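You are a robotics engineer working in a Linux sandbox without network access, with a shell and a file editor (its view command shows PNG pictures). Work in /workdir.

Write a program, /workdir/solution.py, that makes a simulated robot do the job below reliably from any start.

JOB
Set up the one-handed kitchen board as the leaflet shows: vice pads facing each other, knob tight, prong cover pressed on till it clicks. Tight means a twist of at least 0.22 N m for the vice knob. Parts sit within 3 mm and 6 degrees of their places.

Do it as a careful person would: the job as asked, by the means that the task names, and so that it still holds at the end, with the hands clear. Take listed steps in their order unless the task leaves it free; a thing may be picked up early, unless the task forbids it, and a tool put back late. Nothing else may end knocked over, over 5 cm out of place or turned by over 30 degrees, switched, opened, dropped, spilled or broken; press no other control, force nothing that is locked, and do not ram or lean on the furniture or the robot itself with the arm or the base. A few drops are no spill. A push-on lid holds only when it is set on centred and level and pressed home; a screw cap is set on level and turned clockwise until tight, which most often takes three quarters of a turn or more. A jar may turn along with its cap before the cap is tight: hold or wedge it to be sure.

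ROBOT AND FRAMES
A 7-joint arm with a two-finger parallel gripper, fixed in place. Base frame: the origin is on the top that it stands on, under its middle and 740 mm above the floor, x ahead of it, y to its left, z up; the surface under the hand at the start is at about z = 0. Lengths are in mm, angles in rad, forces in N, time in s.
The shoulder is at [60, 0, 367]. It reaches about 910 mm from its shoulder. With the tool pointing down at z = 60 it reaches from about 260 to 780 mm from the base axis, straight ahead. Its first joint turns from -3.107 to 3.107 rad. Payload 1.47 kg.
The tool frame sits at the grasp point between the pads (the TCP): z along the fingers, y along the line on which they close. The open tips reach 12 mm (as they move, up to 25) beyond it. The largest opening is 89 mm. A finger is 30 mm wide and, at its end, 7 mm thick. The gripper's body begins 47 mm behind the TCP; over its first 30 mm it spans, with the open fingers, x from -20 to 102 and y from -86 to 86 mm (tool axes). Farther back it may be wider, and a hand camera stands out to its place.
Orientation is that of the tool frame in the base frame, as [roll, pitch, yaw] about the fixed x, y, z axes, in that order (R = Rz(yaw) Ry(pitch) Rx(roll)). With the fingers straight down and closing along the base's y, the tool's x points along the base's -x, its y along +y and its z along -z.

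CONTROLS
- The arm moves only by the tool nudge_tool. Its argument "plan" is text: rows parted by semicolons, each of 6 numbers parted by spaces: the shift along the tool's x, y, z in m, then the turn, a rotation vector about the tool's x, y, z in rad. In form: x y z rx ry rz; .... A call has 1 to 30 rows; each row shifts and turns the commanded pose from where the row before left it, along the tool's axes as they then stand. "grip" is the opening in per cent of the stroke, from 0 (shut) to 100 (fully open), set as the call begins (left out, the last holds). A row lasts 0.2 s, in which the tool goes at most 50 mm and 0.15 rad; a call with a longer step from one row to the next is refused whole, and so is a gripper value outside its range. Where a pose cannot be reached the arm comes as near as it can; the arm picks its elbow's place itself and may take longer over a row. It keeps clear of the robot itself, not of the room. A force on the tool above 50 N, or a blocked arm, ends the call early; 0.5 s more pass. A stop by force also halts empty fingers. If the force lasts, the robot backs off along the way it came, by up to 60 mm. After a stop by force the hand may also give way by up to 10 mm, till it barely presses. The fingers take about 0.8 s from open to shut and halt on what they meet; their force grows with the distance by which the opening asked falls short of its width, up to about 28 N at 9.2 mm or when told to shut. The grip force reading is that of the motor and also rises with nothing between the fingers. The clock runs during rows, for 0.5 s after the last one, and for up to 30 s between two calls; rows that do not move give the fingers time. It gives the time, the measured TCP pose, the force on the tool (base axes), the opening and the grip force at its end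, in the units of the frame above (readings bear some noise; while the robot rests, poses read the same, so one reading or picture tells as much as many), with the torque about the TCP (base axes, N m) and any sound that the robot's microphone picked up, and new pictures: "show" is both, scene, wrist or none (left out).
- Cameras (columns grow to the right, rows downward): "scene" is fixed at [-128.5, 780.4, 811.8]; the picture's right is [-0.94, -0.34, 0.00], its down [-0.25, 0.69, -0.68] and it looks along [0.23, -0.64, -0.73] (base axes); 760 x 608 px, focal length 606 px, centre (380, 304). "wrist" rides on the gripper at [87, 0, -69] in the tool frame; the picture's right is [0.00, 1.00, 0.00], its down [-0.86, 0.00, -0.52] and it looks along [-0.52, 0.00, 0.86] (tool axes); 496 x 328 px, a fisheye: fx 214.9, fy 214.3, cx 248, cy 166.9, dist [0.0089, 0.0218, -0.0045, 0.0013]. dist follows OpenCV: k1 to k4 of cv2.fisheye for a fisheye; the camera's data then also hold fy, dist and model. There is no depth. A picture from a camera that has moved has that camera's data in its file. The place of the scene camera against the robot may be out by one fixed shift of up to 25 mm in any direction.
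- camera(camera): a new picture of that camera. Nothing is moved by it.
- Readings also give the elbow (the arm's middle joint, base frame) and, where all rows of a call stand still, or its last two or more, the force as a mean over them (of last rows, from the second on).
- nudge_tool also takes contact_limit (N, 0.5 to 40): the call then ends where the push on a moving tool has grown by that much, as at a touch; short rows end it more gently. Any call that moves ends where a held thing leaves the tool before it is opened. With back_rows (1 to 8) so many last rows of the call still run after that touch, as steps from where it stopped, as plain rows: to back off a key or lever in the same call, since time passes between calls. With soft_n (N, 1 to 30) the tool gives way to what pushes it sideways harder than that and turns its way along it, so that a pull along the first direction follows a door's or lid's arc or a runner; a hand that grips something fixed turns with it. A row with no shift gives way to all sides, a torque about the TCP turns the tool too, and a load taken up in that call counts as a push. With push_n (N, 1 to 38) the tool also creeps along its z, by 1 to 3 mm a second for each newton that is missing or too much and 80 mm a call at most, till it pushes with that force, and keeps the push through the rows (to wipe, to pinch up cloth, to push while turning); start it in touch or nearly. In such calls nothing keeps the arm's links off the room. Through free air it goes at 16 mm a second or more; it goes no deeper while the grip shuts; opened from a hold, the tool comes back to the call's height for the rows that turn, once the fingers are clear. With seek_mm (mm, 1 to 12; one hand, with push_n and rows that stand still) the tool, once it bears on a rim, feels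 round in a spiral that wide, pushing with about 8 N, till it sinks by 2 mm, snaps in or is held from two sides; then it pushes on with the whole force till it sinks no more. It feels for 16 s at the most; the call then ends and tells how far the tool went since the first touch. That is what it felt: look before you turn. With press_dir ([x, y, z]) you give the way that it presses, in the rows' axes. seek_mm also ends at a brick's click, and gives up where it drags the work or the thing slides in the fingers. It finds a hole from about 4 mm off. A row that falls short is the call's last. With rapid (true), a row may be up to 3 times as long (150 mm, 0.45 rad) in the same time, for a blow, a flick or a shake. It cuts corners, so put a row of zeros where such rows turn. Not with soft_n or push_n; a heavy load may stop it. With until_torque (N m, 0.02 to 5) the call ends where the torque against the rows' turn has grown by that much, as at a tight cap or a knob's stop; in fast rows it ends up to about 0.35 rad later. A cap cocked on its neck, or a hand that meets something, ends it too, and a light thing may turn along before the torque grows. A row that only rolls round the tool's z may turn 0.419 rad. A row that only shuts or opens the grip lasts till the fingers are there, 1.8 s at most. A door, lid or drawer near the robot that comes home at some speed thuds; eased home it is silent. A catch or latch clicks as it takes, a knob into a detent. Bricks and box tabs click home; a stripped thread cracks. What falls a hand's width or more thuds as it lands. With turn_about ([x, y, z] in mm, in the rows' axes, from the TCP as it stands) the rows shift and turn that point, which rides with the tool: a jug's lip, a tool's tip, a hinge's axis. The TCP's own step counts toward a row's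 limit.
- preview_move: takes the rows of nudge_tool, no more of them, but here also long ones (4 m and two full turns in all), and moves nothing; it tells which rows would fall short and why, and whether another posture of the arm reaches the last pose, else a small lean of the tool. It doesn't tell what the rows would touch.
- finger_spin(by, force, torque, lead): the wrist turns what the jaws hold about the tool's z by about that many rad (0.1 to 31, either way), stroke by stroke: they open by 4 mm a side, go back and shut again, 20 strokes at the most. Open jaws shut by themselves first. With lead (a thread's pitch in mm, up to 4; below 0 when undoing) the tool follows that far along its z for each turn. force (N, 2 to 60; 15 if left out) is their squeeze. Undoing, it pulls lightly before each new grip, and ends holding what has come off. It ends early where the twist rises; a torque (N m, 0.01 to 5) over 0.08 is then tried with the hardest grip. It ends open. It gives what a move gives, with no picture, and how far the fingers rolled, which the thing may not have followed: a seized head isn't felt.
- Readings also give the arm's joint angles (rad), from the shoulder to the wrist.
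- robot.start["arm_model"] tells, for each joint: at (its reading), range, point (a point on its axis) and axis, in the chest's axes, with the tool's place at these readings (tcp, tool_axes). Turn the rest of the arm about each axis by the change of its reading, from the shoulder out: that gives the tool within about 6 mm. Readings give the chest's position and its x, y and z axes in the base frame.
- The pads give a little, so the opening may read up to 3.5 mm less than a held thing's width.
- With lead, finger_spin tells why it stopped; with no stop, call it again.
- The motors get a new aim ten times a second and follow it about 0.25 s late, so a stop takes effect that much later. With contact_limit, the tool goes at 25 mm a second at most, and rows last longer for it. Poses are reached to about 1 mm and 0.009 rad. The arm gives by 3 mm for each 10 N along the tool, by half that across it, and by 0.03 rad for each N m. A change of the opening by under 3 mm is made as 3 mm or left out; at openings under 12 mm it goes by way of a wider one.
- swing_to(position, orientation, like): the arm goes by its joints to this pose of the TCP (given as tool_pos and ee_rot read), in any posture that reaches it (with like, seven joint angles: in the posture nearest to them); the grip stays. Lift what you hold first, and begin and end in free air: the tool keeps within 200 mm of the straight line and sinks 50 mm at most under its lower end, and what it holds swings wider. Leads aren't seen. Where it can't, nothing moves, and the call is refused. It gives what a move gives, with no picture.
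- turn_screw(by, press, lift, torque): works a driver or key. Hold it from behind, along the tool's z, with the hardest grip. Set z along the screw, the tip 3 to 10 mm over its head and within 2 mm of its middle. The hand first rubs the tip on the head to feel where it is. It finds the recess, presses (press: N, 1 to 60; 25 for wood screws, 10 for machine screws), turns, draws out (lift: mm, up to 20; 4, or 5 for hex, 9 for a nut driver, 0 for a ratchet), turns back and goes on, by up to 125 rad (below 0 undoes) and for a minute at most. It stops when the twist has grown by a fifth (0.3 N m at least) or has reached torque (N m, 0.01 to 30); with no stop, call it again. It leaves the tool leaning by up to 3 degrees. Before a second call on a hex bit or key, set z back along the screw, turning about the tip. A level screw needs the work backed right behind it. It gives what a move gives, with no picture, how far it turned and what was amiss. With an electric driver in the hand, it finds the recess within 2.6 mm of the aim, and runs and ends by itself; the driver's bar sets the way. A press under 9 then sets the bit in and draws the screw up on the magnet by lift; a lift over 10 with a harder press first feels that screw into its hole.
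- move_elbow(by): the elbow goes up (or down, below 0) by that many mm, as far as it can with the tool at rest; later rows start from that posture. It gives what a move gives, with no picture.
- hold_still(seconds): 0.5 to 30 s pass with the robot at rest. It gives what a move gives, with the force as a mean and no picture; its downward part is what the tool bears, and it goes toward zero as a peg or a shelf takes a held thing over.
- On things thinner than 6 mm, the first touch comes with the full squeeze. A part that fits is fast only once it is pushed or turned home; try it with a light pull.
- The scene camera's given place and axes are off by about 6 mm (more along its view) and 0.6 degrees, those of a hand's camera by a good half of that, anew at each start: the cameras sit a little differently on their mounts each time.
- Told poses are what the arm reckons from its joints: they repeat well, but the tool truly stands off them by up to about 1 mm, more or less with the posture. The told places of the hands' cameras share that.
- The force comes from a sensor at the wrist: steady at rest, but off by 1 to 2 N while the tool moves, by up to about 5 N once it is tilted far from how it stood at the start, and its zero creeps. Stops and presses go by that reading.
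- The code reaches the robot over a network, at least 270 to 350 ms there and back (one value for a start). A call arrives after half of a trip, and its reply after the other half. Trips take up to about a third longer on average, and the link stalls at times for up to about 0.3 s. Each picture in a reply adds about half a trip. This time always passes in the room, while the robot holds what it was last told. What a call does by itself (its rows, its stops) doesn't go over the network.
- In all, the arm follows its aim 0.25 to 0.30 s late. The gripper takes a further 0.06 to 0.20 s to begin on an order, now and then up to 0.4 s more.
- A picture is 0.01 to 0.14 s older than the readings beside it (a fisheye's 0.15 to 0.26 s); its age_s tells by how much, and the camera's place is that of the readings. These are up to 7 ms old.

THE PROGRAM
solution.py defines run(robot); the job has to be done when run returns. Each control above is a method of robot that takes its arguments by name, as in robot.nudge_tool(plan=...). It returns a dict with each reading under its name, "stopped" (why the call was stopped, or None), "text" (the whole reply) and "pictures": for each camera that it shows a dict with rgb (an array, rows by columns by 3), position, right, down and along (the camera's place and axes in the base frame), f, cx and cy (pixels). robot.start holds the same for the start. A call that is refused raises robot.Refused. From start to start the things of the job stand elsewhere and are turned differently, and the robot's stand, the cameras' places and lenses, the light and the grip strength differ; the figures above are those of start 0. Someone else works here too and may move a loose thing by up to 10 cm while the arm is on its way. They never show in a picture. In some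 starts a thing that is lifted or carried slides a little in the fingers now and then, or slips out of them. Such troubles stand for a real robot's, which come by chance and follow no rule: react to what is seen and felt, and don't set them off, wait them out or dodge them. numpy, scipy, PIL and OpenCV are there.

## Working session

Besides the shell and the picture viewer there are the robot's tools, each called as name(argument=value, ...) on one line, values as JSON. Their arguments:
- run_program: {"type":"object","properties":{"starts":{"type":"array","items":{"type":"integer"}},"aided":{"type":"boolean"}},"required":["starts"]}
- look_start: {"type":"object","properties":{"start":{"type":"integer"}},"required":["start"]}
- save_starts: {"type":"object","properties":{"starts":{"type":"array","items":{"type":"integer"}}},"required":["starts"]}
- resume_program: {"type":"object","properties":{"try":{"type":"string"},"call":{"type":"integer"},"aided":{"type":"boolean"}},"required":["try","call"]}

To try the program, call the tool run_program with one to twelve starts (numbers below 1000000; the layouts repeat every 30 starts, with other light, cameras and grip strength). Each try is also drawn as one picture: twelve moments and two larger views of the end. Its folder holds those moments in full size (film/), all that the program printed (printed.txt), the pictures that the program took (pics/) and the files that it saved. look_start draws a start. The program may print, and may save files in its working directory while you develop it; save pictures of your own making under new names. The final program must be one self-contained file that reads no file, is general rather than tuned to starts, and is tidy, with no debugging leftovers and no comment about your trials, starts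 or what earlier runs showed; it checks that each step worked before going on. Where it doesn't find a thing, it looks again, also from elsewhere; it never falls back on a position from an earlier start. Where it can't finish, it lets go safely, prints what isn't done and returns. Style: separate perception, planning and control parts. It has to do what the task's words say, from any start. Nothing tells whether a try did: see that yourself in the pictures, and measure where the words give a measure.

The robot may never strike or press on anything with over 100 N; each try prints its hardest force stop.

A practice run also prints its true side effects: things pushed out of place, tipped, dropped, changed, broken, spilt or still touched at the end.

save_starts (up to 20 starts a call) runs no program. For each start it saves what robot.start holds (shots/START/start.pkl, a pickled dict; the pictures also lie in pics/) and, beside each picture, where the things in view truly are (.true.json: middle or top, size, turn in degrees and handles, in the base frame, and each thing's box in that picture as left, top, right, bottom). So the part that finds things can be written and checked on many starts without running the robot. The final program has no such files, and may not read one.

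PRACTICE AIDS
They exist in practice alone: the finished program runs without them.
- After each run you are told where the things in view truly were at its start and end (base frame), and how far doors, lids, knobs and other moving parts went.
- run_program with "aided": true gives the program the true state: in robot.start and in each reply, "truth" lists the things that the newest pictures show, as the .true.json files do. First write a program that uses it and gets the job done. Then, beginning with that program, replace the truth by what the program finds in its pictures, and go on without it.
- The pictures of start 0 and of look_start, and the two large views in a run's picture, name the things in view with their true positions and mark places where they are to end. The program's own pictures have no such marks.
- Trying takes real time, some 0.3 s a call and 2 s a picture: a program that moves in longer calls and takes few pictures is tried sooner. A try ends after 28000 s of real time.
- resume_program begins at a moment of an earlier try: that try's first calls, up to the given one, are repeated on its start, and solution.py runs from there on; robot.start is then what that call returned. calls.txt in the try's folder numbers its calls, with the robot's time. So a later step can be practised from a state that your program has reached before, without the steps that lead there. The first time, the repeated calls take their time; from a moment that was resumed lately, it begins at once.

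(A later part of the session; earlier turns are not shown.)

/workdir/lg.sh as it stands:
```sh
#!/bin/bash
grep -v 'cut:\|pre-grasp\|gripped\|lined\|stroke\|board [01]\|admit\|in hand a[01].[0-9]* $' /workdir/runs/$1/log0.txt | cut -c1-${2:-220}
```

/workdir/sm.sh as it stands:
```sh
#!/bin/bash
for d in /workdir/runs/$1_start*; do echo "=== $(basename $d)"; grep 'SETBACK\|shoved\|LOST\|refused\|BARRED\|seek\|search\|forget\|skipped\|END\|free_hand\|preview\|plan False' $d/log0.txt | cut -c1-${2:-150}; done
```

run_program(starts=[14,19,20,21,22,23,24,25,26,27,28], aided=true)

```text
start 14: the program ran to its end; ended at 1106 s after 581 calls; force stops 0; side effects: none; picture: runs/028_start14/film.png
truly, at the start (base frame, mm): long bread guard middle [392.0, 412.0, 20.0], turned 154.0 degrees; short bread guard middle [159.0, 527.0, 17.0], turned 119.0 degrees; prong holder middle [406.0, 493.0, 23.0], turned -37.0 degrees; fixed vice jaw middle [35.0, 303.0, 10.0], turned -117.0 degrees; sliding vice jaw middle [317.0, -166.0, 17.0], turned -130.0 degrees; jar peg middle [50.0, -244.0, 27.0], turned -76.0 degrees; jar peg middle [431.0, -136.0, 27.0], turned 104.0 degrees; jar peg middle [290.0, -303.0, 27.0], turned 113.0 degrees; prong cover middle [342.0, 604.0, 19.0], turned 107.0 degrees; vice knob middle [478.0, -261.0, 14.0], turned -43.0 degrees; parts block middle [265.0, 390.0, 10.0], turned -90.0 degrees; one-handed kitchen board middle [290.0, 90.0, 26.0], turned -90.0 degrees
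truly, at the end (base frame, mm): long bread guard middle [196.0, 174.0, 32.0], turned 90.0 degrees; short bread guard middle [246.0, 245.0, 32.0], turned 180.0 degrees; fixed vice jaw middle [350.0, -59.0, 39.0], turned -180.0 degrees; sliding vice jaw middle [350.0, 46.0, 45.0], turned -90.0 degrees; jar peg middle [203.0, 42.0, 41.0], turned 43.0 degrees; jar peg middle [283.0, 42.0, 41.0], turned 118.0 degrees; jar peg middle [242.0, -26.0, 41.0], turned 143.0 degrees; prong cover middle [346.0, 185.0, 48.0], turned -164.0 degrees; vice knob middle [350.0, 69.0, 53.0], turned 61.0 degrees; one-handed kitchen board middle [290.0, 89.0, 26.0], turned -90.0 degrees; leaflet middle [541.0, 121.0, 133.0], turned -85.0 degrees; parts block middle [215.0, -195.0, 10.0], turned -90.0 degrees; parts block middle [265.0, 390.0, 10.0], turned -90.0 degrees
The board is set up.

start 19: the program ran to its end; ended at 1352 s after 687 calls; force stops 0; side effects: none; picture: runs/028_start19/film.png
truly, at the start (base frame, mm): long bread guard middle [126.0, 421.0, 20.0], turned 136.0 degrees; short bread guard middle [449.0, 478.0, 17.0], turned 128.0 degrees; prong holder middle [105.0, 266.0, 23.0], turned 100.0 degrees; fixed vice jaw middle [133.0, 654.0, 10.0], turned 137.0 degrees; sliding vice jaw middle [390.0, -205.0, 17.0], turned 119.0 degrees; jar peg middle [430.0, 25.0, 27.0], turned -99.0 degrees; jar peg middle [286.0, -115.0, 27.0], turned 34.0 degrees; prong cover middle [379.0, 646.0, 19.0], turned -3.0 degrees; vice knob middle [384.0, -101.0, 14.0], turned -109.0 degrees; parts block middle [241.0, 442.0, 10.0], turned -94.0 degrees
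truly, at the end (base frame, mm): long bread guard middle [196.0, 225.0, 32.0], turned 90.0 degrees; short bread guard middle [245.0, 295.0, 32.0], turned 0.0 degrees; fixed vice jaw middle [349.0, -9.0, 39.0], turned 180.0 degrees; sliding vice jaw middle [349.0, 97.0, 45.0], turned -90.0 degrees; jar peg middle [283.0, 93.0, 41.0], turned 96.0 degrees; jar peg middle [202.0, 93.0, 41.0], turned 50.0 degrees; jar peg middle [243.0, 24.0, 41.0], turned 78.0 degrees; prong cover middle [345.0, 234.0, 48.0], turned 158.0 degrees; vice knob middle [350.0, 119.0, 53.0], turned -126.0 degrees; one-handed kitchen board middle [290.0, 140.0, 26.0], turned -90.0 degrees; parts block middle [215.0, -145.0, 10.0], turned -90.0 degrees; leaflet middle [565.0, 69.0, 133.0], turned -91.0 degrees
The board is set up.

start 20: the program ran to its end; ended at 1299 s after 695 calls; force stops 0; side effects: none; picture: runs/028_start20/film.png
truly, at the start (base frame, mm): long bread guard middle [437.0, 173.0, 17.0], turned 89.0 degrees; short bread guard middle [362.0, 397.0, 6.0], turned 62.0 degrees; prong holder middle [469.0, 419.0, 23.0], turned 142.0 degrees; fixed vice jaw middle [300.0, 549.0, 10.0], turned -169.0 degrees; sliding vice jaw middle [439.0, -263.0, 17.0], turned 141.0 degrees; jar peg middle [211.0, -276.0, 11.0], turned -144.0 degrees; jar peg middle [428.0, -25.0, 27.0], turned -8.0 degrees; jar peg middle [412.0, -142.0, 27.0], turned -104.0 degrees; prong cover middle [54.0, 428.0, 19.0], turned 111.0 degrees; vice knob middle [269.0, -159.0, 14.0], turned 112.0 degrees; parts block middle [259.0, 368.0, 10.0], turned -82.0 degrees; one-handed kitchen board middle [290.0, 90.0, 26.0], turned -90.0 degrees
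truly, at the end (base frame, mm): long bread guard middle [195.0, 175.0, 32.0], turned 90.0 degrees; short bread guard middle [245.0, 245.0, 32.0], turned 0.0 degrees; fixed vice jaw middle [349.0, -58.0, 39.0], turned 180.0 degrees; sliding vice jaw middle [350.0, 47.0, 45.0], turned -90.0 degrees; jar peg middle [282.0, 43.0, 41.0], turned 90.0 degrees; jar peg middle [242.0, -25.0, 41.0], turned 158.0 degrees; jar peg middle [203.0, 44.0, 41.0], turned -59.0 degrees; prong cover middle [344.0, 185.0, 48.0], turned 171.0 degrees; vice knob middle [349.0, 70.0, 53.0], turned -87.0 degrees; one-handed kitchen board middle [289.0, 90.0, 26.0], turned -90.0 degrees; leaflet middle [562.0, 91.0, 133.0], turned -90.0 degrees; parts block middle [140.0, -186.0, 10.0], turned -57.0 degrees; parts block middle [259.0, 368.0, 10.0], turned -82.0 degrees
The board is set up.

start 21: the program ran to its end; ended at 1472 s after 751 calls; force stops 0; side effects: none; picture: runs/028_start21/film.png
truly, at the start (base frame, mm): long bread guard middle [214.0, 401.0, 6.0], turned 165.0 degrees; short bread guard middle [91.0, 546.0, 17.0], turned -141.0 degrees; prong holder middle [398.0, 439.0, 23.0], turned -145.0 degrees; fixed vice jaw middle [397.0, 558.0, 10.0], turned 71.0 degrees; sliding vice jaw middle [522.0, -238.0, 17.0], turned 110.0 degrees; jar peg middle [401.0, -45.0, 27.0], turned 164.0 degrees; jar peg middle [226.0, -229.0, 27.0], turned -29.0 degrees; jar peg middle [335.0, -140.0, 27.0], turned 61.0 degrees; prong cover middle [345.0, 681.0, 19.0], turned -95.0 degrees; vice knob middle [299.0, -30.0, 14.0], turned -103.0 degrees; leaflet middle [561.0, 183.0, 133.0], turned -91.0 degrees; one-handed kitchen board middle [290.0, 190.0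, 26.0], turned -90.0 degrees; parts block middle [265.0, 490.0, 10.0], turned -90.0 degrees
truly, at the end (base frame, mm): long bread guard middle [196.0, 275.0, 32.0], turned 90.0 degrees; short bread guard middle [245.0, 345.0, 32.0], turned 0.0 degrees; fixed vice jaw middle [349.0, 41.0, 39.0], turned 180.0 degrees; sliding vice jaw middle [350.0, 147.0, 45.0], turned -90.0 degrees; jar peg middle [203.0, 143.0, 41.0], turned -136.0 degrees; jar peg middle [242.0, 74.0, 41.0], turned 16.0 degrees; jar peg middle [282.0, 142.0, 41.0], turned -145.0 degrees; prong cover middle [345.0, 284.0, 48.0], turned 70.0 degrees; vice knob middle [349.0, 169.0, 53.0], turned -125.0 degrees; one-handed kitchen board middle [289.0, 190.0, 26.0], turned -90.0 degrees; leaflet middle [561.0, 183.0, 133.0], turned -91.0 degrees; parts block middle [215.0, -95.0, 10.0], turned -90.0 degrees; parts block middle [265.0, 490.0, 10.0], turned -90.0 degrees
The board is set up.

start 22: the program ran to its end; ended at 1334 s after 665 calls; force stops 0; side effects: none; picture: runs/028_start22/film.png
truly, at the start (base frame, mm): long bread guard middle [149.0, 361.0, 6.0], turned -100.0 degrees; short bread guard middle [426.0, 385.0, 17.0], turned 14.0 degrees; prong holder middle [292.0, 582.0, 23.0], turned -123.0 degrees; fixed vice jaw middle [401.0, 622.0, 10.0], turned 150.0 degrees; sliding vice jaw middle [401.0, -219.0, 17.0], turned -75.0 degrees; jar peg middle [309.0, -232.0, 27.0], turned -39.0 degrees; jar peg middle [320.0, -142.0, 27.0], turned -30.0 degrees; prong cover middle [513.0, 465.0, 19.0], turned 126.0 degrees; vice knob middle [403.0, -339.0, 14.0], turned 61.0 degrees; parts block middle [256.0, 361.0, 10.0], turned -84.0 degrees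; one-handed kitchen board middle [290.0, 90.0, 26.0], turned -90.0 degrees; leaflet middle [540.0, 131.0, 133.0], turned -97.0 degrees
truly, at the end (base frame, mm): long bread guard middle [196.0, 175.0, 32.0], turned 90.0 degrees; short bread guard middle [245.0, 245.0, 32.0], turned -180.0 degrees; fixed vice jaw middle [350.0, -59.0, 39.0], turned -180.0 degrees; sliding vice jaw middle [350.0, 47.0, 45.0], turned -90.0 degrees; jar peg middle [282.0, 43.0, 41.0], turned 5.0 degrees; jar peg middle [203.0, 43.0, 41.0], turned 111.0 degrees; jar peg middle [242.0, -26.0, 41.0], turned 0.0 degrees; prong cover middle [345.0, 185.0, 48.0], turned 65.0 degrees; vice knob middle [350.0, 70.0, 53.0], turned 87.0 degrees; one-handed kitchen board middle [290.0, 90.0, 26.0], turned -90.0 degrees; leaflet middle [540.0, 131.0, 133.0], turned -97.0 degrees; parts block middle [215.0, -195.0, 10.0], turned -90.0 degrees; parts block middle [256.0, 361.0, 10.0], turned -84.0 degrees
The board is set up.

start 23: the program ran to its end; ended at 1164 s after 602 calls; force stops 0; side effects: none; picture: runs/028_start23/film.png
truly, at the start (base frame, mm): long bread guard middle [385.0, 372.0, 17.0], turned 99.0 degrees; short bread guard middle [385.0, 555.0, 17.0], turned -94.0 degrees; prong holder middle [243.0, 542.0, 23.0], turned 2.0 degrees; fixed vice jaw middle [164.0, 396.0, 10.0], turned -85.0 degrees; sliding vice jaw middle [405.0, -254.0, 17.0], turned 71.0 degrees; jar peg middle [151.0, -253.0, 27.0], turned -137.0 degrees; jar peg middle [405.0, -384.0, 27.0], turned -146.0 degrees; jar peg middle [284.0, -249.0, 27.0], turned -25.0 degrees; prong cover middle [69.0, 306.0, 19.0], turned -117.0 degrees; vice knob middle [365.0, -140.0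, 14.0], turned 61.0 degrees; leaflet middle [553.0, 86.0, 133.0], turned -90.0 degrees; one-handed kitchen board middle [290.0, 90.0, 26.0], turned -90.0 degrees; parts block middle [266.0, 357.0, 10.0], turned -98.0 degrees
truly, at the end (base frame, mm): long bread guard middle [196.0, 175.0, 32.0], turned 90.0 degrees; short bread guard middle [245.0, 245.0, 32.0], turned -180.0 degrees; fixed vice jaw middle [350.0, -58.0, 39.0], turned -180.0 degrees; sliding vice jaw middle [351.0, 47.0, 45.0], turned -90.0 degrees; jar peg middle [243.0, -25.0, 41.0], turned -76.0 degrees; jar peg middle [204.0, 43.0, 41.0], turned -55.0 degrees; jar peg middle [283.0, 44.0, 41.0], turned 34.0 degrees; prong cover middle [345.0, 185.0, 48.0], turned -86.0 degrees; vice knob middle [350.0, 71.0, 53.0], turned -122.0 degrees; one-handed kitchen board middle [290.0, 90.0, 26.0], turned -90.0 degrees; leaflet middle [553.0, 86.0, 133.0], turned -90.0 degrees; parts block middle [215.0, -195.0, 10.0], turned -90.0 degrees; parts block middle [266.0, 357.0, 10.0], turned -98.0 degrees
The board is set up.

start 24: the program ran to its end; ended at 1722 s after 843 calls; force stops 0; side effects: none; picture: runs/028_start24/film.png
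truly, at the start (base frame, mm): long bread guard middle [157.0, 559.0, 17.0], turned 171.0 degrees; short bread guard middle [319.0, 424.0, 17.0], turned 82.0 degrees; prong holder middle [399.0, 367.0, 23.0], turned -157.0 degrees; fixed vice jaw middle [78.0, 368.0, 10.0], turned 89.0 degrees; sliding vice jaw middle [448.0, -307.0, 17.0], turned 10.0 degrees; jar peg middle [329.0, -125.0, 27.0], turned 74.0 degrees; jar peg middle [51.0, -266.0, 27.0], turned 35.0 degrees; jar peg middle [406.0, -171.0, 27.0], turned -154.0 degrees; prong cover middle [521.0, 485.0, 19.0], turned 123.0 degrees; vice knob middle [315.0, -224.0, 14.0], turned 51.0 degrees; leaflet middle [542.0, 89.0, 133.0], turned -83.0 degrees; parts block middle [189.0, 356.0, 10.0], turned -94.0 degrees; one-handed kitchen board middle [290.0, 90.0, 26.0], turned -90.0 degrees
truly, at the end (base frame, mm): long bread guard middle [196.0, 175.0, 32.0], turned -90.0 degrees; short bread guard middle [245.0, 245.0, 32.0], turned 0.0 degrees; fixed vice jaw middle [349.0, -59.0, 39.0], turned 180.0 degrees; sliding vice jaw middle [349.0, 46.0, 45.0], turned -90.0 degrees; jar peg middle [242.0, -26.0, 41.0], turned 89.0 degrees; jar peg middle [203.0, 43.0, 41.0], turned 155.0 degrees; jar peg middle [282.0, 42.0, 41.0], turned -124.0 degrees; prong cover middle [345.0, 184.0, 48.0], turned 153.0 degrees; vice knob middle [349.0, 70.0, 53.0], turned 66.0 degrees; one-handed kitchen board middle [290.0, 90.0, 26.0], turned -90.0 degrees; leaflet middle [542.0, 89.0, 133.0], turned -83.0 degrees; parts block middle [215.0, -195.0, 10.0], turned -90.0 degrees; parts block middle [189.0, 356.0, 10.0], turned -94.0 degrees
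The board is set up.

start 25: the program ran to its end; ended at 1224 s after 611 calls; force stops 0; side effects: none; picture: runs/028_start25/film.png
truly, at the start (base frame, mm): long bread guard middle [211.0, 93.0, 17.0], turned -94.0 degrees; short bread guard middle [608.0, 35.0, 17.0], turned -168.0 degrees; prong holder middle [545.0, 240.0, 23.0], turned -9.0 degrees; fixed vice jaw middle [306.0, 222.0, 10.0], turned -58.0 degrees; sliding vice jaw middle [124.0, -501.0, 17.0], turned -68.0 degrees; jar peg middle [46.0, -376.0, 27.0], turned -21.0 degrees; jar peg middle [196.0, -383.0, 27.0], turned -145.0 degrees; jar peg middle [-136.0, -268.0, 27.0], turned -89.0 degrees; prong cover middle [653.0, 183.0, 19.0], turned -100.0 degrees; vice knob middle [18.0, -596.0, 14.0], turned 42.0 degrees; parts block middle [463.0, 89.0, 10.0], turned -135.0 degrees; one-handed kitchen board middle [269.0, -141.0, 26.0], turned -135.0 degrees
truly, at the end (base frame, mm): long bread guard middle [263.0, -15.0, 32.0], turned -135.0 degrees; short bread guard middle [346.0, 0.0, 32.0], turned -45.0 degrees; fixed vice jaw middle [206.0, -288.0, 39.0], turned 135.0 degrees; sliding vice jaw middle [280.0, -215.0, 45.0], turned -135.0 degrees; jar peg middle [230.0, -170.0, 41.0], turned 24.0 degrees; jar peg middle [153.0, -190.0, 41.0], turned -129.0 degrees; jar peg middle [174.0, -113.0, 41.0], turned 17.0 degrees; prong cover middle [375.0, -114.0, 48.0], turned -43.0 degrees; vice knob middle [297.0, -198.0, 53.0], turned -4.0 degrees; one-handed kitchen board middle [268.0, -141.0, 26.0], turned -135.0 degrees; parts block middle [14.0, -290.0, 10.0], turned -135.0 degrees; leaflet middle [457.0, -354.0, 133.0], turned -135.0 degrees
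The board is set up.

start 26: the program ran to its end; ended at 1246 s after 617 calls; force stops 0; side effects: none; picture: runs/028_start26/film.png
truly, at the start (base frame, mm): long bread guard middle [67.0, 312.0, 17.0], turned -135.0 degrees; short bread guard middle [205.0, 543.0, 17.0], turned 43.0 degrees; prong holder middle [402.0, 361.0, 23.0], turned 23.0 degrees; fixed vice jaw middle [483.0, 454.0, 10.0], turned 99.0 degrees; sliding vice jaw middle [429.0, -308.0, 17.0], turned 141.0 degrees; jar peg middle [296.0, -218.0, 27.0], turned 73.0 degrees; jar peg middle [139.0, -264.0, 27.0], turned -48.0 degrees; jar peg middle [202.0, -422.0, 27.0], turned 87.0 degrees; prong cover middle [334.0, 599.0, 19.0], turned 69.0 degrees; vice knob middle [439.0, -177.0, 14.0], turned -58.0 degrees; leaflet middle [555.0, 137.0, 133.0], turned -88.0 degrees; parts block middle [265.0, 390.0, 10.0], turned -90.0 degrees; one-handed kitchen board middle [290.0, 90.0, 26.0], turned -90.0 degrees
truly, at the end (base frame, mm): long bread guard middle [196.0, 175.0, 32.0], turned -90.0 degrees; short bread guard middle [245.0, 245.0, 32.0], turned 0.0 degrees; fixed vice jaw middle [348.0, -60.0, 39.0], turned 180.0 degrees; sliding vice jaw middle [350.0, 46.0, 45.0], turned -90.0 degrees; jar peg middle [282.0, 43.0, 41.0], turned 118.0 degrees; jar peg middle [242.0, -27.0, 41.0], turned 11.0 degrees; jar peg middle [203.0, 43.0, 41.0], turned -168.0 degrees; prong cover middle [345.0, 184.0, 48.0], turned -97.0 degrees; vice knob middle [349.0, 69.0, 53.0], turned 61.0 degrees; one-handed kitchen board middle [289.0, 89.0, 26.0], turned -90.0 degrees; leaflet middle [555.0, 137.0, 133.0], turned -88.0 degrees; parts block middle [215.0, -195.0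, 10.0], turned -90.0 degrees; parts block middle [265.0, 390.0, 10.0], turned -90.0 degrees
The board is set up.

start 27: the program ran to its end; ended at 1227 s after 610 calls; force stops 0; side effects: none; picture: runs/028_start27/film.png
truly, at the start (base frame, mm): long bread guard middle [353.0, 388.0, 17.0], turned 73.0 degrees; short bread guard middle [-37.0, 397.0, 17.0], turned -73.0 degrees; prong holder middle [212.0, 621.0, 23.0], turned 155.0 degrees; fixed vice jaw middle [405.0, 524.0, 10.0], turned -86.0 degrees; sliding vice jaw middle [383.0, -243.0, 17.0], turned -76.0 degrees; jar peg middle [331.0, -104.0, 27.0], turned -103.0 degrees; jar peg middle [479.0, -74.0, 27.0], turned 74.0 degrees; jar peg middle [273.0, -73.0, 27.0], turned 175.0 degrees; prong cover middle [315.0, 564.0, 19.0], turned 56.0 degrees; parts block middle [215.0, 440.0, 10.0], turned -90.0 degrees; one-handed kitchen board middle [240.0, 140.0, 26.0], turned -90.0 degrees
truly, at the end (base frame, mm): long bread guard middle [178.0, 242.0, 32.0], turned 83.0 degrees; short bread guard middle [235.0, 305.0, 32.0], turned -7.0 degrees; fixed vice jaw middle [302.0, -9.0, 39.0], turned 173.0 degrees; sliding vice jaw middle [315.0, 96.0, 45.0], turned -97.0 degrees; jar peg middle [248.0, 100.0, 41.0], turned -79.0 degrees; jar peg middle [169.0, 110.0, 41.0], turned 142.0 degrees; jar peg middle [200.0, 36.0, 41.0], turned -146.0 degrees; prong cover middle [327.0, 234.0, 48.0], turned 179.0 degrees; vice knob middle [318.0, 118.0, 53.0], turned -30.0 degrees; one-handed kitchen board middle [261.0, 146.0, 26.0], turned -97.0 degrees; leaflet middle [507.0, 229.0, 133.0], turned -91.0 degrees; parts block middle [165.0, -145.0, 10.0], turned -90.0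 degrees; parts block middle [215.0, 440.0, 10.0], turned -90.0 degrees
The board is set up.

start 28: the program ran to its end; ended at 1270 s after 638 calls; force stops 0; side effects: none; picture: runs/028_start28/film.png
truly, at the start (base frame, mm): long bread guard middle [25.0, 303.0, 17.0], turned 53.0 degrees; short bread guard middle [319.0, 509.0, 17.0], turned 155.0 degrees; prong holder middle [125.0, 546.0, 23.0], turned 175.0 degrees; fixed vice jaw middle [408.0, 365.0, 10.0], turned -150.0 degrees; sliding vice jaw middle [350.0, -214.0, 17.0], turned 29.0 degrees; jar peg middle [103.0, -326.0, 27.0], turned 4.0 degrees; jar peg middle [427.0, -97.0, 27.0], turned 86.0 degrees; jar peg middle [510.0, -204.0, 27.0], turned -43.0 degrees; prong cover middle [109.0, 448.0, 19.0], turned -127.0 degrees; vice knob middle [368.0, -367.0, 14.0], turned -79.0 degrees; parts block middle [265.0, 340.0, 10.0], turned -90.0 degrees
truly, at the end (base frame, mm): long bread guard middle [211.0, 131.0, 32.0], turned 87.0 degrees; short bread guard middle [263.0, 197.0, 32.0], turned -3.0 degrees; fixed vice jaw middle [350.0, -112.0, 39.0], turned 177.0 degrees; sliding vice jaw middle [357.0, -7.0, 45.0], turned -93.0 degrees; jar peg middle [210.0, -2.0, 41.0], turned 121.0 degrees; jar peg middle [246.0, -73.0, 41.0], turned -112.0 degrees; jar peg middle [289.0, -6.0, 41.0], turned 13.0 degrees; prong cover middle [360.0, 132.0, 48.0], turned -71.0 degrees; vice knob middle [358.0, 17.0, 53.0], turned 48.0 degrees; one-handed kitchen board middle [299.0, 40.0, 26.0], turned -93.0 degrees; parts block middle [215.0, -245.0, 10.0], turned -90.0 degrees; leaflet middle [575.0, 61.0, 133.0], turned -91.0 degrees
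The board is set up.
```

```bash
cd /workdir; ./sm.sh 028 170 | grep -v search
```

```text
=== 028_start14
 541  1106 103 END cpu 99 [290.972  89.402  28.304]
=== 028_start19
 244   513  56 plan False c1.6 w76 [137 657  22] tilt0 [ 289 -329   22] tilt0
 545  1168  99 LOST jar peg 0.0 [ 288.7 -116.2   98.9]
 545  1168  99 SETBACK the part slipped out
 636  1352 119 END cpu 116 [289.257 138.86   28.402]
=== 028_start20
  60   140  22 plan False c4.8 w20 [371 399  32] tilt30 [ 306 -402   47] tilt60
 286   567  63 plan False c1.6 w76 [298 555  22] tilt0 [ 71 532  22] tilt0
 645  1299 118 END cpu 117 [289.071  90.445  28.188]
=== 028_start21
 104   236  31 plan False c9.6 w20 [218 392  32] tilt30 [ 387 -270   54] tilt60
 120   269  32 LOST long bread guard 0.0 [ 419.3 -157.4  205.7]
 120   269  32 SETBACK the part slipped out
 138   315  37 plan False c4.9 w20 [ 367 -364   32] tilt30 [ 386 -290   67] tilt60
 530  1135  93 LOST jar peg 0.0 [ 338.3 -141.8   90.9]
 530  1135  93 SETBACK the part slipped out
 580  1236 104 plan False c2.0 w22 [ 335 -103   31] tilt15 [ 434 -250   31] tilt15
 695  1471 127 END cpu 134 [289.355 189.397  28.32 ]
=== 028_start22
  98   238  30 plan False c5.1 w20 [141 355  32] tilt30 [  64 -403   67] tilt60
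 275   600  60 plan False c1.8 w34 [404 627  30] tilt0 [ 73 533  30] tilt0
 617  1334 115 END cpu 127 [289.554  89.947  27.818]
=== 028_start23
 560  1164 105 END cpu 103 [290.135  90.436  28.301]
=== 028_start24
 270   566  71 SETBACK no way was found to take the fixed vice jaw
 310   656  84 SETBACK no way was found to take the fixed vice jaw
 320   681  87 SETBACK no way was found to take the fixed vice jaw
 378   808 107 SETBACK no way was found to take the fixed vice jaw
 386   827 110 SETBACK no way was found to take the fixed vice jaw
 412   886 120 SETBACK no way was found to take the fixed vice jaw
 420   906 123 SETBACK no way was found to take the fixed vice jaw
 803  1722 195 END cpu 233 [289.326  89.86   28.104]
=== 028_start25
 239   516  56 refused [ 0.058  0.077  0.916  2.852  0.656 -0.367  2.423] [ 0.1    0.503  0.878  3.031  0.653 -0.908  2.809] it found no way there; nothing moved
 240   518  56 refused [ 0.073  0.293  0.908  2.939  0.665 -0.639  2.606] [ 0.1    0.503  0.878  3.031  0.653 -0.908  2.809] it found no way there; nothing moved
 241   520  56 refused [ 0.08   0.412  0.897  2.985  0.658 -0.787  2.704] [ 0.1    0.503  0.878  3.031  0.653 -0.908  2.809] it found no way there; nothing moved
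 564  1223 108 END cpu 102 [ 268.722 -141.131   28.056]
=== 028_start26
 222   478  54 plan False c1.6 w76 [488 454  22] tilt0 [ 71 557  22] tilt0
 571  1245 113 END cpu 108 [288.954  89.709  28.219]
=== 028_start27
  67   149  20    shoved 34 [41.2 -0.5  2.2] [-6.5 -1.8  1.6]
 569  1227 105 END cpu 109 [260.537 145.595  28.478]
=== 028_start28
  60   136  20    shoved 14 [22.5 -2.   0.7] [-6.9 -1.3  2.2]
 248   537  57 SETBACK the fingers did not close on the part
 594  1270 112 END cpu 116 [299.008  40.103  28.361]
```

```bash
cd /workdir && ./lg.sh 028_start24 200 | sed -n '/step fixed/,/step sliding/p' | head -70; grep 'admit fixed' runs/028_start24/log0.txt
```

```text
 230   480  57 ==== step fixed vice jaw
 241   507  60 search [ 436. -308.    0.] ['fixed vice jaw']
 246   516  62 search [ 431. -350.   18.] ['fixed vice jaw']
 250   525  64 search [ 431. -130.   18.] ['fixed vice jaw']
 254   533  66 search [ 121. -351.   18.] ['fixed vice jaw']
 270   566  71 SETBACK no way was found to take the fixed vice jaw
 270   566  71 ==== step fixed vice jaw
 279   592  74 search [ 444. -306.    0.] ['fixed vice jaw']
 296   628  79 search [ 440. -307.    0.] ['fixed vice jaw']
 310   656  84 SETBACK no way was found to take the fixed vice jaw
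 310   656  84 ==== step fixed vice jaw
 320   681  87 SETBACK no way was found to take the fixed vice jaw
 320   681  87 ==== step fixed vice jaw
 329   705  90 search [ 435. -308.    0.] ['fixed vice jaw']
 345   741  95 search [ 441. -307.    0.] ['fixed vice jaw']
 362   776 100 search [ 435. -308.    0.] ['fixed vice jaw']
 366   782 102 search [ 431. -350.   18.] ['fixed vice jaw']
 378   808 107 SETBACK no way was found to take the fixed vice jaw
 378   808 107 ==== step fixed vice jaw
 386   827 110 SETBACK no way was found to take the fixed vice jaw
 386   827 110 ==== step fixed vice jaw
 395   852 113 search [ 435. -308.    0.] ['fixed vice jaw']
 400   861 115 search [ 431. -350.   18.] ['fixed vice jaw']
 412   886 120 SETBACK no way was found to take the fixed vice jaw
 412   886 120 ==== step fixed vice jaw
 420   906 123 SETBACK no way was found to take the fixed vice jaw
 420   906 123 ==== step fixed vice jaw
 429   930 126 search [ 439. -307.    0.] ['fixed vice jaw']
 445   964 131 search [ 436. -310.    0.] ['fixed vice jaw']
 452   976 133 search [ 431. -350.   18.] ['fixed vice jaw']
 456   985 135 search [ 431. -130.   18.] ['fixed vice jaw']
 461   997 137 search [ 121. -351.   18.] ['fixed vice jaw']
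 466  1008 139 search [430.  90.  18.] ['fixed vice jaw']
 473  1021 141 search [429. 310.  18.] ['fixed vice jaw']
 489  1057 146 plan True c5.3 w76 [ 55 367  26] tilt30 [350 -42  61] tilt60
 517  1111 149    touch [-0.136  0.225  0.36   0.001 -0.    -0.   ] [-0.3 -0.8  1.1] False
 525  1123 151 inspect fixed vice jaw q0.96 a0.86 [-0.198  0.168 -0.009  0.007 -0.    -0.002]
 525  1123 151 ==== step sliding vice jaw
  64   143  25 admit fixed vice jaw [ 435.5 -308.3    3.3] [-0.03 -1.   -0.09] q0.80 a0.55 p1591
 259   544  68 admit fixed vice jaw [ 435.2 -309.7    3.1] [-0.02 -1.    0.02] q0.75 a0.73 p1134
 270   566  71 admit fixed vice jaw [ 443.9 -306.3    2.5] [ 0.   -1.    0.06] q0.89 a0.77 p9309
 284   600  76 admit fixed vice jaw [ 440.2 -306.6    3.2] [-0.   -1.   -0.06] q0.90 a0.63 p3049
 300   635  81 admit fixed vice jaw [ 435.6 -310.1    3.5] [ 0.   -0.99 -0.11] q0.94 a0.63 p2863
 310   656  84 admit fixed vice jaw [ 440.6 -306.8    3.1] [-0.   -1.   -0.09] q0.89 a0.75 p9483
 320   681  87 admit fixed vice jaw [ 435.2 -307.7    2.8] [ 0.01 -1.    0.06] q0.84 a0.72 p9635
 334   714  92 admit fixed vice jaw [ 441.2 -306.6    3.1] [-0.   -1.    0.06] q0.83 a0.63 p3087
 350   748  97 admit fixed vice jaw [ 435.2 -307.5    3.4] [-0.   -1.   -0.06] q0.89 a0.59 p3073
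 370   791 104 admit fixed vice jaw [ 435.4 -307.3    3.3] [-0.   -1.   -0.06] q0.78 a0.59 p2907
 378   808 107 admit fixed vice jaw [ 442.4 -309.1    3. ] [-0.   -1.   -0.09] q0.88 a0.76 p10776
 386   827 110 admit fixed vice jaw [ 435.5 -307.9    2.8] [-0.01 -1.    0.02] q0.82 a0.66 p10920
 404   869 117 admit fixed vice jaw [ 435.3 -307.5    3.1] [-0.   -1.   -0.07] q0.82 a0.60 p2919
 412   886 120 admit fixed vice jaw [ 442.2 -306.3    3. ] [-0.  -1.  -0.1] q0.96 a0.76 p10900
 420   906 123 admit fixed vice jaw [ 439.3 -307.3    3. ] [ 0.  -1.   0.1] q0.97 a0.70 p10660
 434   939 128 admit fixed vice jaw [ 436.1 -310.1    2.9] [ 0.   -1.   -0.02] q0.76 a0.68 p3017
 480  1033 143 admit fixed vice jaw [ 95.8 370.1  29.2] [0.03 0.99 0.13] q0.78 a0.16 p545
 488  1048 146 admit fixed vice jaw [ 72.  367.4  11.2] [-0.  1. -0.] q0.81 a0.47 p9214
```

```bash
cd /workdir && grep -n 'fixed\|sliding' runs/028_start24/log1.txt | sed -n 1,12p | sed 's/ *\([-0-9]\)/ \1/g' | cut -c1-520; grep 'admit' runs/028_start24/log0.txt | head -16; grep -n 'sliding' runs/028_start24/log0.txt | head
```

```text
 8: 5 0 9 2 1 9    sliding up[ - 0. 0. 1.] q 0. 9 3 a 0. 7 9 p 2 8 5 1 m 1. 9 3 | sliding up[ - 0. 0. 1.] q 0. 9 3 a 0. 7 9 p 2 8 5 1 m 1. 9 3 | sliding up[ 0. 2 - 0. - 1. ] q 0. 6 5 a 0. 7 6 p 2 8 1 5 m 1. 3 3 | sliding up[ 0. 2 - 0. - 1. ] q 0. 6 5 a 0. 7 6 p 2 8 1 5 m 1. 3 3 | sliding up[ - 1. 0. 0.] q 0. 3 5 a 0. 6 8 p 2 1 5 9 m 1. 0 1 | sliding up[ - 1. 0. - 0.] q 0. 3 1 a 0. 7 2 p 2 0 8 6 m 0. 9 8 |
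 9: 5 0 9 2 1 9    fixed v up[ - 0. 1. 0.] q 0. 2 9 a - 0. 1 2 p 1 5 7 7 m - 1 8 6. 1 7 | fixed v up[ - 0. 1. 0.] q 0. 2 2 a - 0. 1 5 p 1 4 6 1 m - 2 1 3. 6 4 | fixed v up[ 0. 1. 0.] q 0. 1 9 a - 0. 1 6 p 1 3 5 3 m - 2 1 6. 7 9 | fixed v up[ - 0. 1. 0. 1] q 0. 3 5 a - 0. 1 4 p 1 2 3 5 m - 1 7 1. 9 0 | fixed v up[ - 0. 0. - 1.] q 0. 2 5 a - 0. 2 9 p 1 1 0 8 m - 3 2 2. 4 1 | fixed v up[ 0. 1 - 0. 1 - 1. ] q 0. 3 4 a - 0. 2 5 p 1 3 3 8 m - 3 3 4. 8 4 |
 2 0: 5 6 1 2 4 2 1    fixed v up[ 0. - 1. 0.] q 0. 3 6 a 0. 1 4 p 1 4 4 m 1. 1 7 | fixed v up[ 0. 1 - 1. 0. ] q 0. 5 7 a 0. 1 7 p 1 2 0 m 1. 4 2 | fixed v up[ - 0. 2 - 1. - 0. 1] q 0. 5 9 a - 0. 1 4 p 1 2 1 m - 0. 3 8 | fixed v up[ - 0. 1 - 1. - 0. 1] q 0. 6 6 a 0. 1 5 p 1 3 7 m 1. 5 2 | fixed v up[ 0. 1. - 0.] q 0. 2 7 a - 0. 1 0 p 1 3 6 m - 0. 5 6 | fixed v up[ - 0. 1. 0.] q 0. 1 9 a - 0. 2 6 p 9 9 m - 1. 1 9 |
 2 2: 6 0 1 3 4 2 3    fixed v up[ 0. - 1. - 0. 1] q 0. 7 8 a 0. 4 0 p 3 1 8 m 1. 5 1 | fixed v up[ 0. - 1. - 0. 1] q 0. 8 2 a 0. 4 0 p 3 1 8 m 1. 5 6 | fixed v up[ 0. 1 - 1. 0. 1] q 0. 9 0 a 0. 5 6 p 2 5 1 m 1. 6 9 | fixed v up[ 0. - 1. 0. 1] q 0. 8 7 a 0. 5 1 p 2 8 8 m 1. 7 4 | fixed v up[ 0. 0. - 1.] q 0. 2 1 a 0. 1 5 p 3 7 4 m 0. 4 2 | fixed v up[ - 0. 0. - 1.] q 0. 1 6 a 0. 1 4 p 3 6 6 m 0. 3 5 |
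 2 3: 6 0 1 3 4 2 3    fixed v up[ 0. - 0. - 1.] q 0. 1 6 a - 0. 2 3 p 3 3 8 m - 3 0. 7 1 | fixed v up[ 0. - 0. - 1.] q 0. 1 6 a - 0. 2 3 p 3 3 7 m - 3 0. 5 7 | fixed v up[ - 0. - 0. 1.] q 0. 1 9 a - 0. 1 5 p 3 4 3 m - 2 0. 6 0 | fixed v up[ - 0. 1. - 0.] q 0. 1 5 a - 0. 1 4 p 1 0 3 m - 5. 9 7 | fixed v up[ 0. - 0. 1.] q 0. 0 9 a - 0. 4 8 p 9 m - 2. 0 3 | fixed v up[ - 0. 1. 0.] q 0. 0 5 a 0. 0 2 p 1 6 1 m 0. 7 6 |
 2 4: 6 0 1 3 4 2 3    fixed v up[ - 0. - 1. 0.] q 0. 2 1 a - 0. 1 7 p 4 2 m - 1. 6 6 | fixed v up[ 0. - 1. - 0.] q 0. 2 7 a - 0. 2 1 p 4 3 m - 2. 0 0 | fixed v up[ - 0. - 1. 0.] q 0. 1 5 a 0. 2 0 p 2 3 m 0. 9 6 | fixed v up[ - 0. - 1. - 0.] q 0. 2 2 a - 0. 0 4 p 3 2 m - 0. 3 2 | fixed v up[ 0. 1. - 0.] q 0. 5 6 a - 0. 0 3 p 1 0 2 m - 0. 3 6 | fixed v up[ 0. 1. - 0.] q 0. 5 2 a - 0. 0 3 p 1 0 2 m - 0. 3 3 |
 2 6: 6 4 1 4 3 2 5    fixed v up[ 0. - 1. - 0.] q 0. 5 4 a 0. 5 6 p 1 5 9 6 m 1. 4 6 | fixed v up[ - 0. - 1. - 0. 1] q 0. 7 8 a 0. 5 5 p 1 5 8 8 m 1. 5 8 | fixed v up[ - 0. - 1. - 0. 1] q 0. 8 0 a 0. 5 5 p 1 5 9 1 m 1. 6 0 | fixed v up[ 0. - 1. - 0.] q 0. 5 4 a 0. 5 6 p 1 5 9 6 m 1. 4 6 | fixed v up[ - 0. 0. - 1.] q 0. 2 7 a 0. 4 4 p 1 3 3 5 m 0. 7 5 | fixed v up[ - 0. 0. - 1.] q 0. 2 7 a 0. 4 3 p 1 3 3 5 m 0. 7 5 |
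 2 9: 7 5 1 6 5 2 8    fixed v up[ - 0. 1. - 0.] q 0. 7 5 a 0. 3 7 p 1 3 2 8 m 1. 7 5 | fixed v up[ 0. 2 1. 0. ] q 0. 5 5 a 0. 4 5 p 6 0 1 m 0. 7 9 | fixed v up[ - 0. 2 1. 0. 1] q 0. 4 9 a 0. 3 7 p 7 1 5 m 0. 7 1 | fixed v up[ 0. 2 1. - 0. ] q 0. 4 6 a 0. 2 9 p 7 8 4 m 0. 6 0 | fixed v up[ - 0. - 1. 0. 2] q 0. 6 3 a 0. 1 0 p 1 1 0 7 m 0. 5 3 | sliding up[ 0. 2 1. 0. ] q - 0. 0 9 a 0. 0 0 p 0 m - 0. 0 9 |
 4 0: 1 1 4 2 4 7 3 6    sliding up[ 0. 2 - 0. 3 - 0. 9] q 0. 1 8 a 0. 0 3 p 6 1 9 m 0. 0 6 | fixed v up[ - 0. 1. 0.] q 0. 3 2 a - 0. 0 1 p 8 1 2 m 0. 0 2 | fixed v up[ - 0. - 1. 0.] q 0. 3 7 a - 0. 0 3 p 5 5 0 m - 0. 0 5 | sliding up[ 0. 1 0. 3 0. 9] q 0. 3 3 a 0. 3 0 p 3 8 9 m 1. 0 3 | fixed v up[ 0. - 1. 0.] q 0. 2 4 a 0. 0 1 p 3 8 2 m - 0. 0 2 | fixed v up[ - 0. 1. 0.] q 0. 2 8 a 0. 0 7 p 6 9 9 m 0. 4 3 |
 4 1: 1 1 4 2 4 7 3 6    sliding up[ - 0. - 0. 5 0. 9] q 0. 2 4 a 0. 5 8 p 1 7 5 m 0. 7 9 | sliding up[ 0. 2 0. 1 1. ] q 0. 1 2 a - 0. 7 0 p 3 8 1 4 m - 2 3. 2 8 | sliding up[ 0. 2 0. 9 - 0. 5] q 0. 0 8 a 0. 2 8 p 3 6 6 m 0. 6 4 | sliding up[ 0. 1 0. 3 0. 9] q 0. 3 3 a 0. 3 0 p 3 8 9 m 1. 0 3 |
 4 6: 1 5 4 3 2 9 4 4    sliding up[ 0. 3 0. - 0. 9] q 0. 2 7 a - 0. 1 5 p 3 3 5 m - 1. 7 5 | sliding up[ 0. 3 - 0. - 1. ] q 0. 3 2 a 0. 3 2 p 8 9 m 1. 0 2 | sliding up[ 0. - 0. 1.] q 0. 2 5 a 0. 2 1 p 1 2 5 m 0. 9 2 | sliding up[ 0. 0. 1 1. ] q 0. 3 8 a 0. 2 4 p 1 0 9 m 1. 0 0 | fixed v up[ 0. - 1. 0.] q 0. 7 6 a - 0. 0 0 p 2 0 0 m 0. 5 9 | fixed v up[ - 0. - 1. - 0.] q 0. 8 0 a - 0. 0 0 p 1 9 3 m 0. 6 8 |
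 6 0: 2 4 0 5 0 2 6 0    fixed v up[ 0. - 1. 0. 1] q 0. 8 9 a 0. 7 1 p 1 1 2 5 7 m 1. 6 7 | fixed v up[ - 0. - 1. 0. 1] q 0. 9 6 a 0. 7 6 p 1 1 1 8 0 m 1. 7 7 | fixed v up[ - 0. - 1. - 0. 1] q 0. 8 6 a 0. 7 0 p 1 1 3 6 8 m 1. 6 3 | fixed v up[ - 0. - 1. - 0. 1] q 0. 8 6 a 0. 7 0 p 1 1 3 6 8 m 1. 6 3 | fixed v up[ - 0. 0. 5 - 0. 9] q 0. 3 3 a 0. 1 1 p 8 6 6 8 m 0. 3 1 | fixed v up[ 0. - 0. - 1.] q 0. 1 5 a 0. 3 4 p 8 2 9 7 m 0. 3 0 |
  50    92  19 admit parts block [188.7 356.1  10.2] [ 0. -0.  1.] q0.94 a0.93 p11759
  50    92  19 admit parts block [ 215.6 -195.6   10. ] [-0.  0.  1.] q0.95 a0.80 p7231
  50    92  19 admit long bread guard [156.4 560.2  21.6] [ 0. -0.  1.] q0.99 a0.86 p1230
  50    92  19 admit short bread guard [318. 425.  21.] [-0. -0.  1.] q1.00 a0.80 p913
  50    92  19 admit prong holder [398.8 368.4  13.6] [ 0. -0.  1.] q0.80 a0.83 p1977
  50    92  19 admit prong cover [520.2 486.4  18.4] [0. 0. 1.] q0.95 a0.80 p1439
  50    92  19 admit sliding vice jaw [ 467.6 -303.3   12. ] [-0.  0.  1.] q0.93 a0.79 p2851
  50    92  19 admit jar peg [ 329.2 -125.1   31.1] [-0. -0.  1.] q1.00 a0.79 p1774
  50    92  19 admit jar peg [ 405.8 -169.9   31.2] [0. 0. 1.] q0.93 a0.74 p459
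  50    92  19 admit jar peg [  50.8 -267.1   31.3] [0. 0. 1.] q0.88 a0.61 p581
  50    92  19 admit vice knob [ 315.5 -224.1   18.4] [ 0. -0.  1.] q0.88 a0.66 p971
  64   143  25 admit fixed vice jaw [ 435.5 -308.3    3.3] [-0.03 -1.   -0.09] q0.80 a0.55 p1591
  75   165  28 admit short bread guard [318.3 424.5  20.9] [0. 0. 1.] q0.98 a0.88 p5823
 114   247  36 admit long bread guard [156.6 559.2  21.5] [ 0. -0.  1.] q0.97 a0.91 p8197
 154   329  44 admit prong holder [399.  367.   13.8] [ 0. -0.  1.] q0.74 a0.85 p6407
 197   413  52 admit prong cover [520.2 485.   18.6] [0. 0. 1.] q1.00 a0.85 p9640
8:  50    92  19 admit sliding vice jaw [ 467.6 -303.3   12. ] [-0.  0.  1.] q0.93 a0.79 p2851
138: 525  1123 151 ==== step sliding vice jaw
139: 536  1144 154 admit sliding vice jaw [ 466.7 -303.7   12.2] [0. 0. 1.] q0.94 a0.80 p19365
151: 573  1220 159 inspect sliding vice jaw q0.91 a0.62 [ 0.518 -0.093  0.119  0.007 -0.003  0.001]
```

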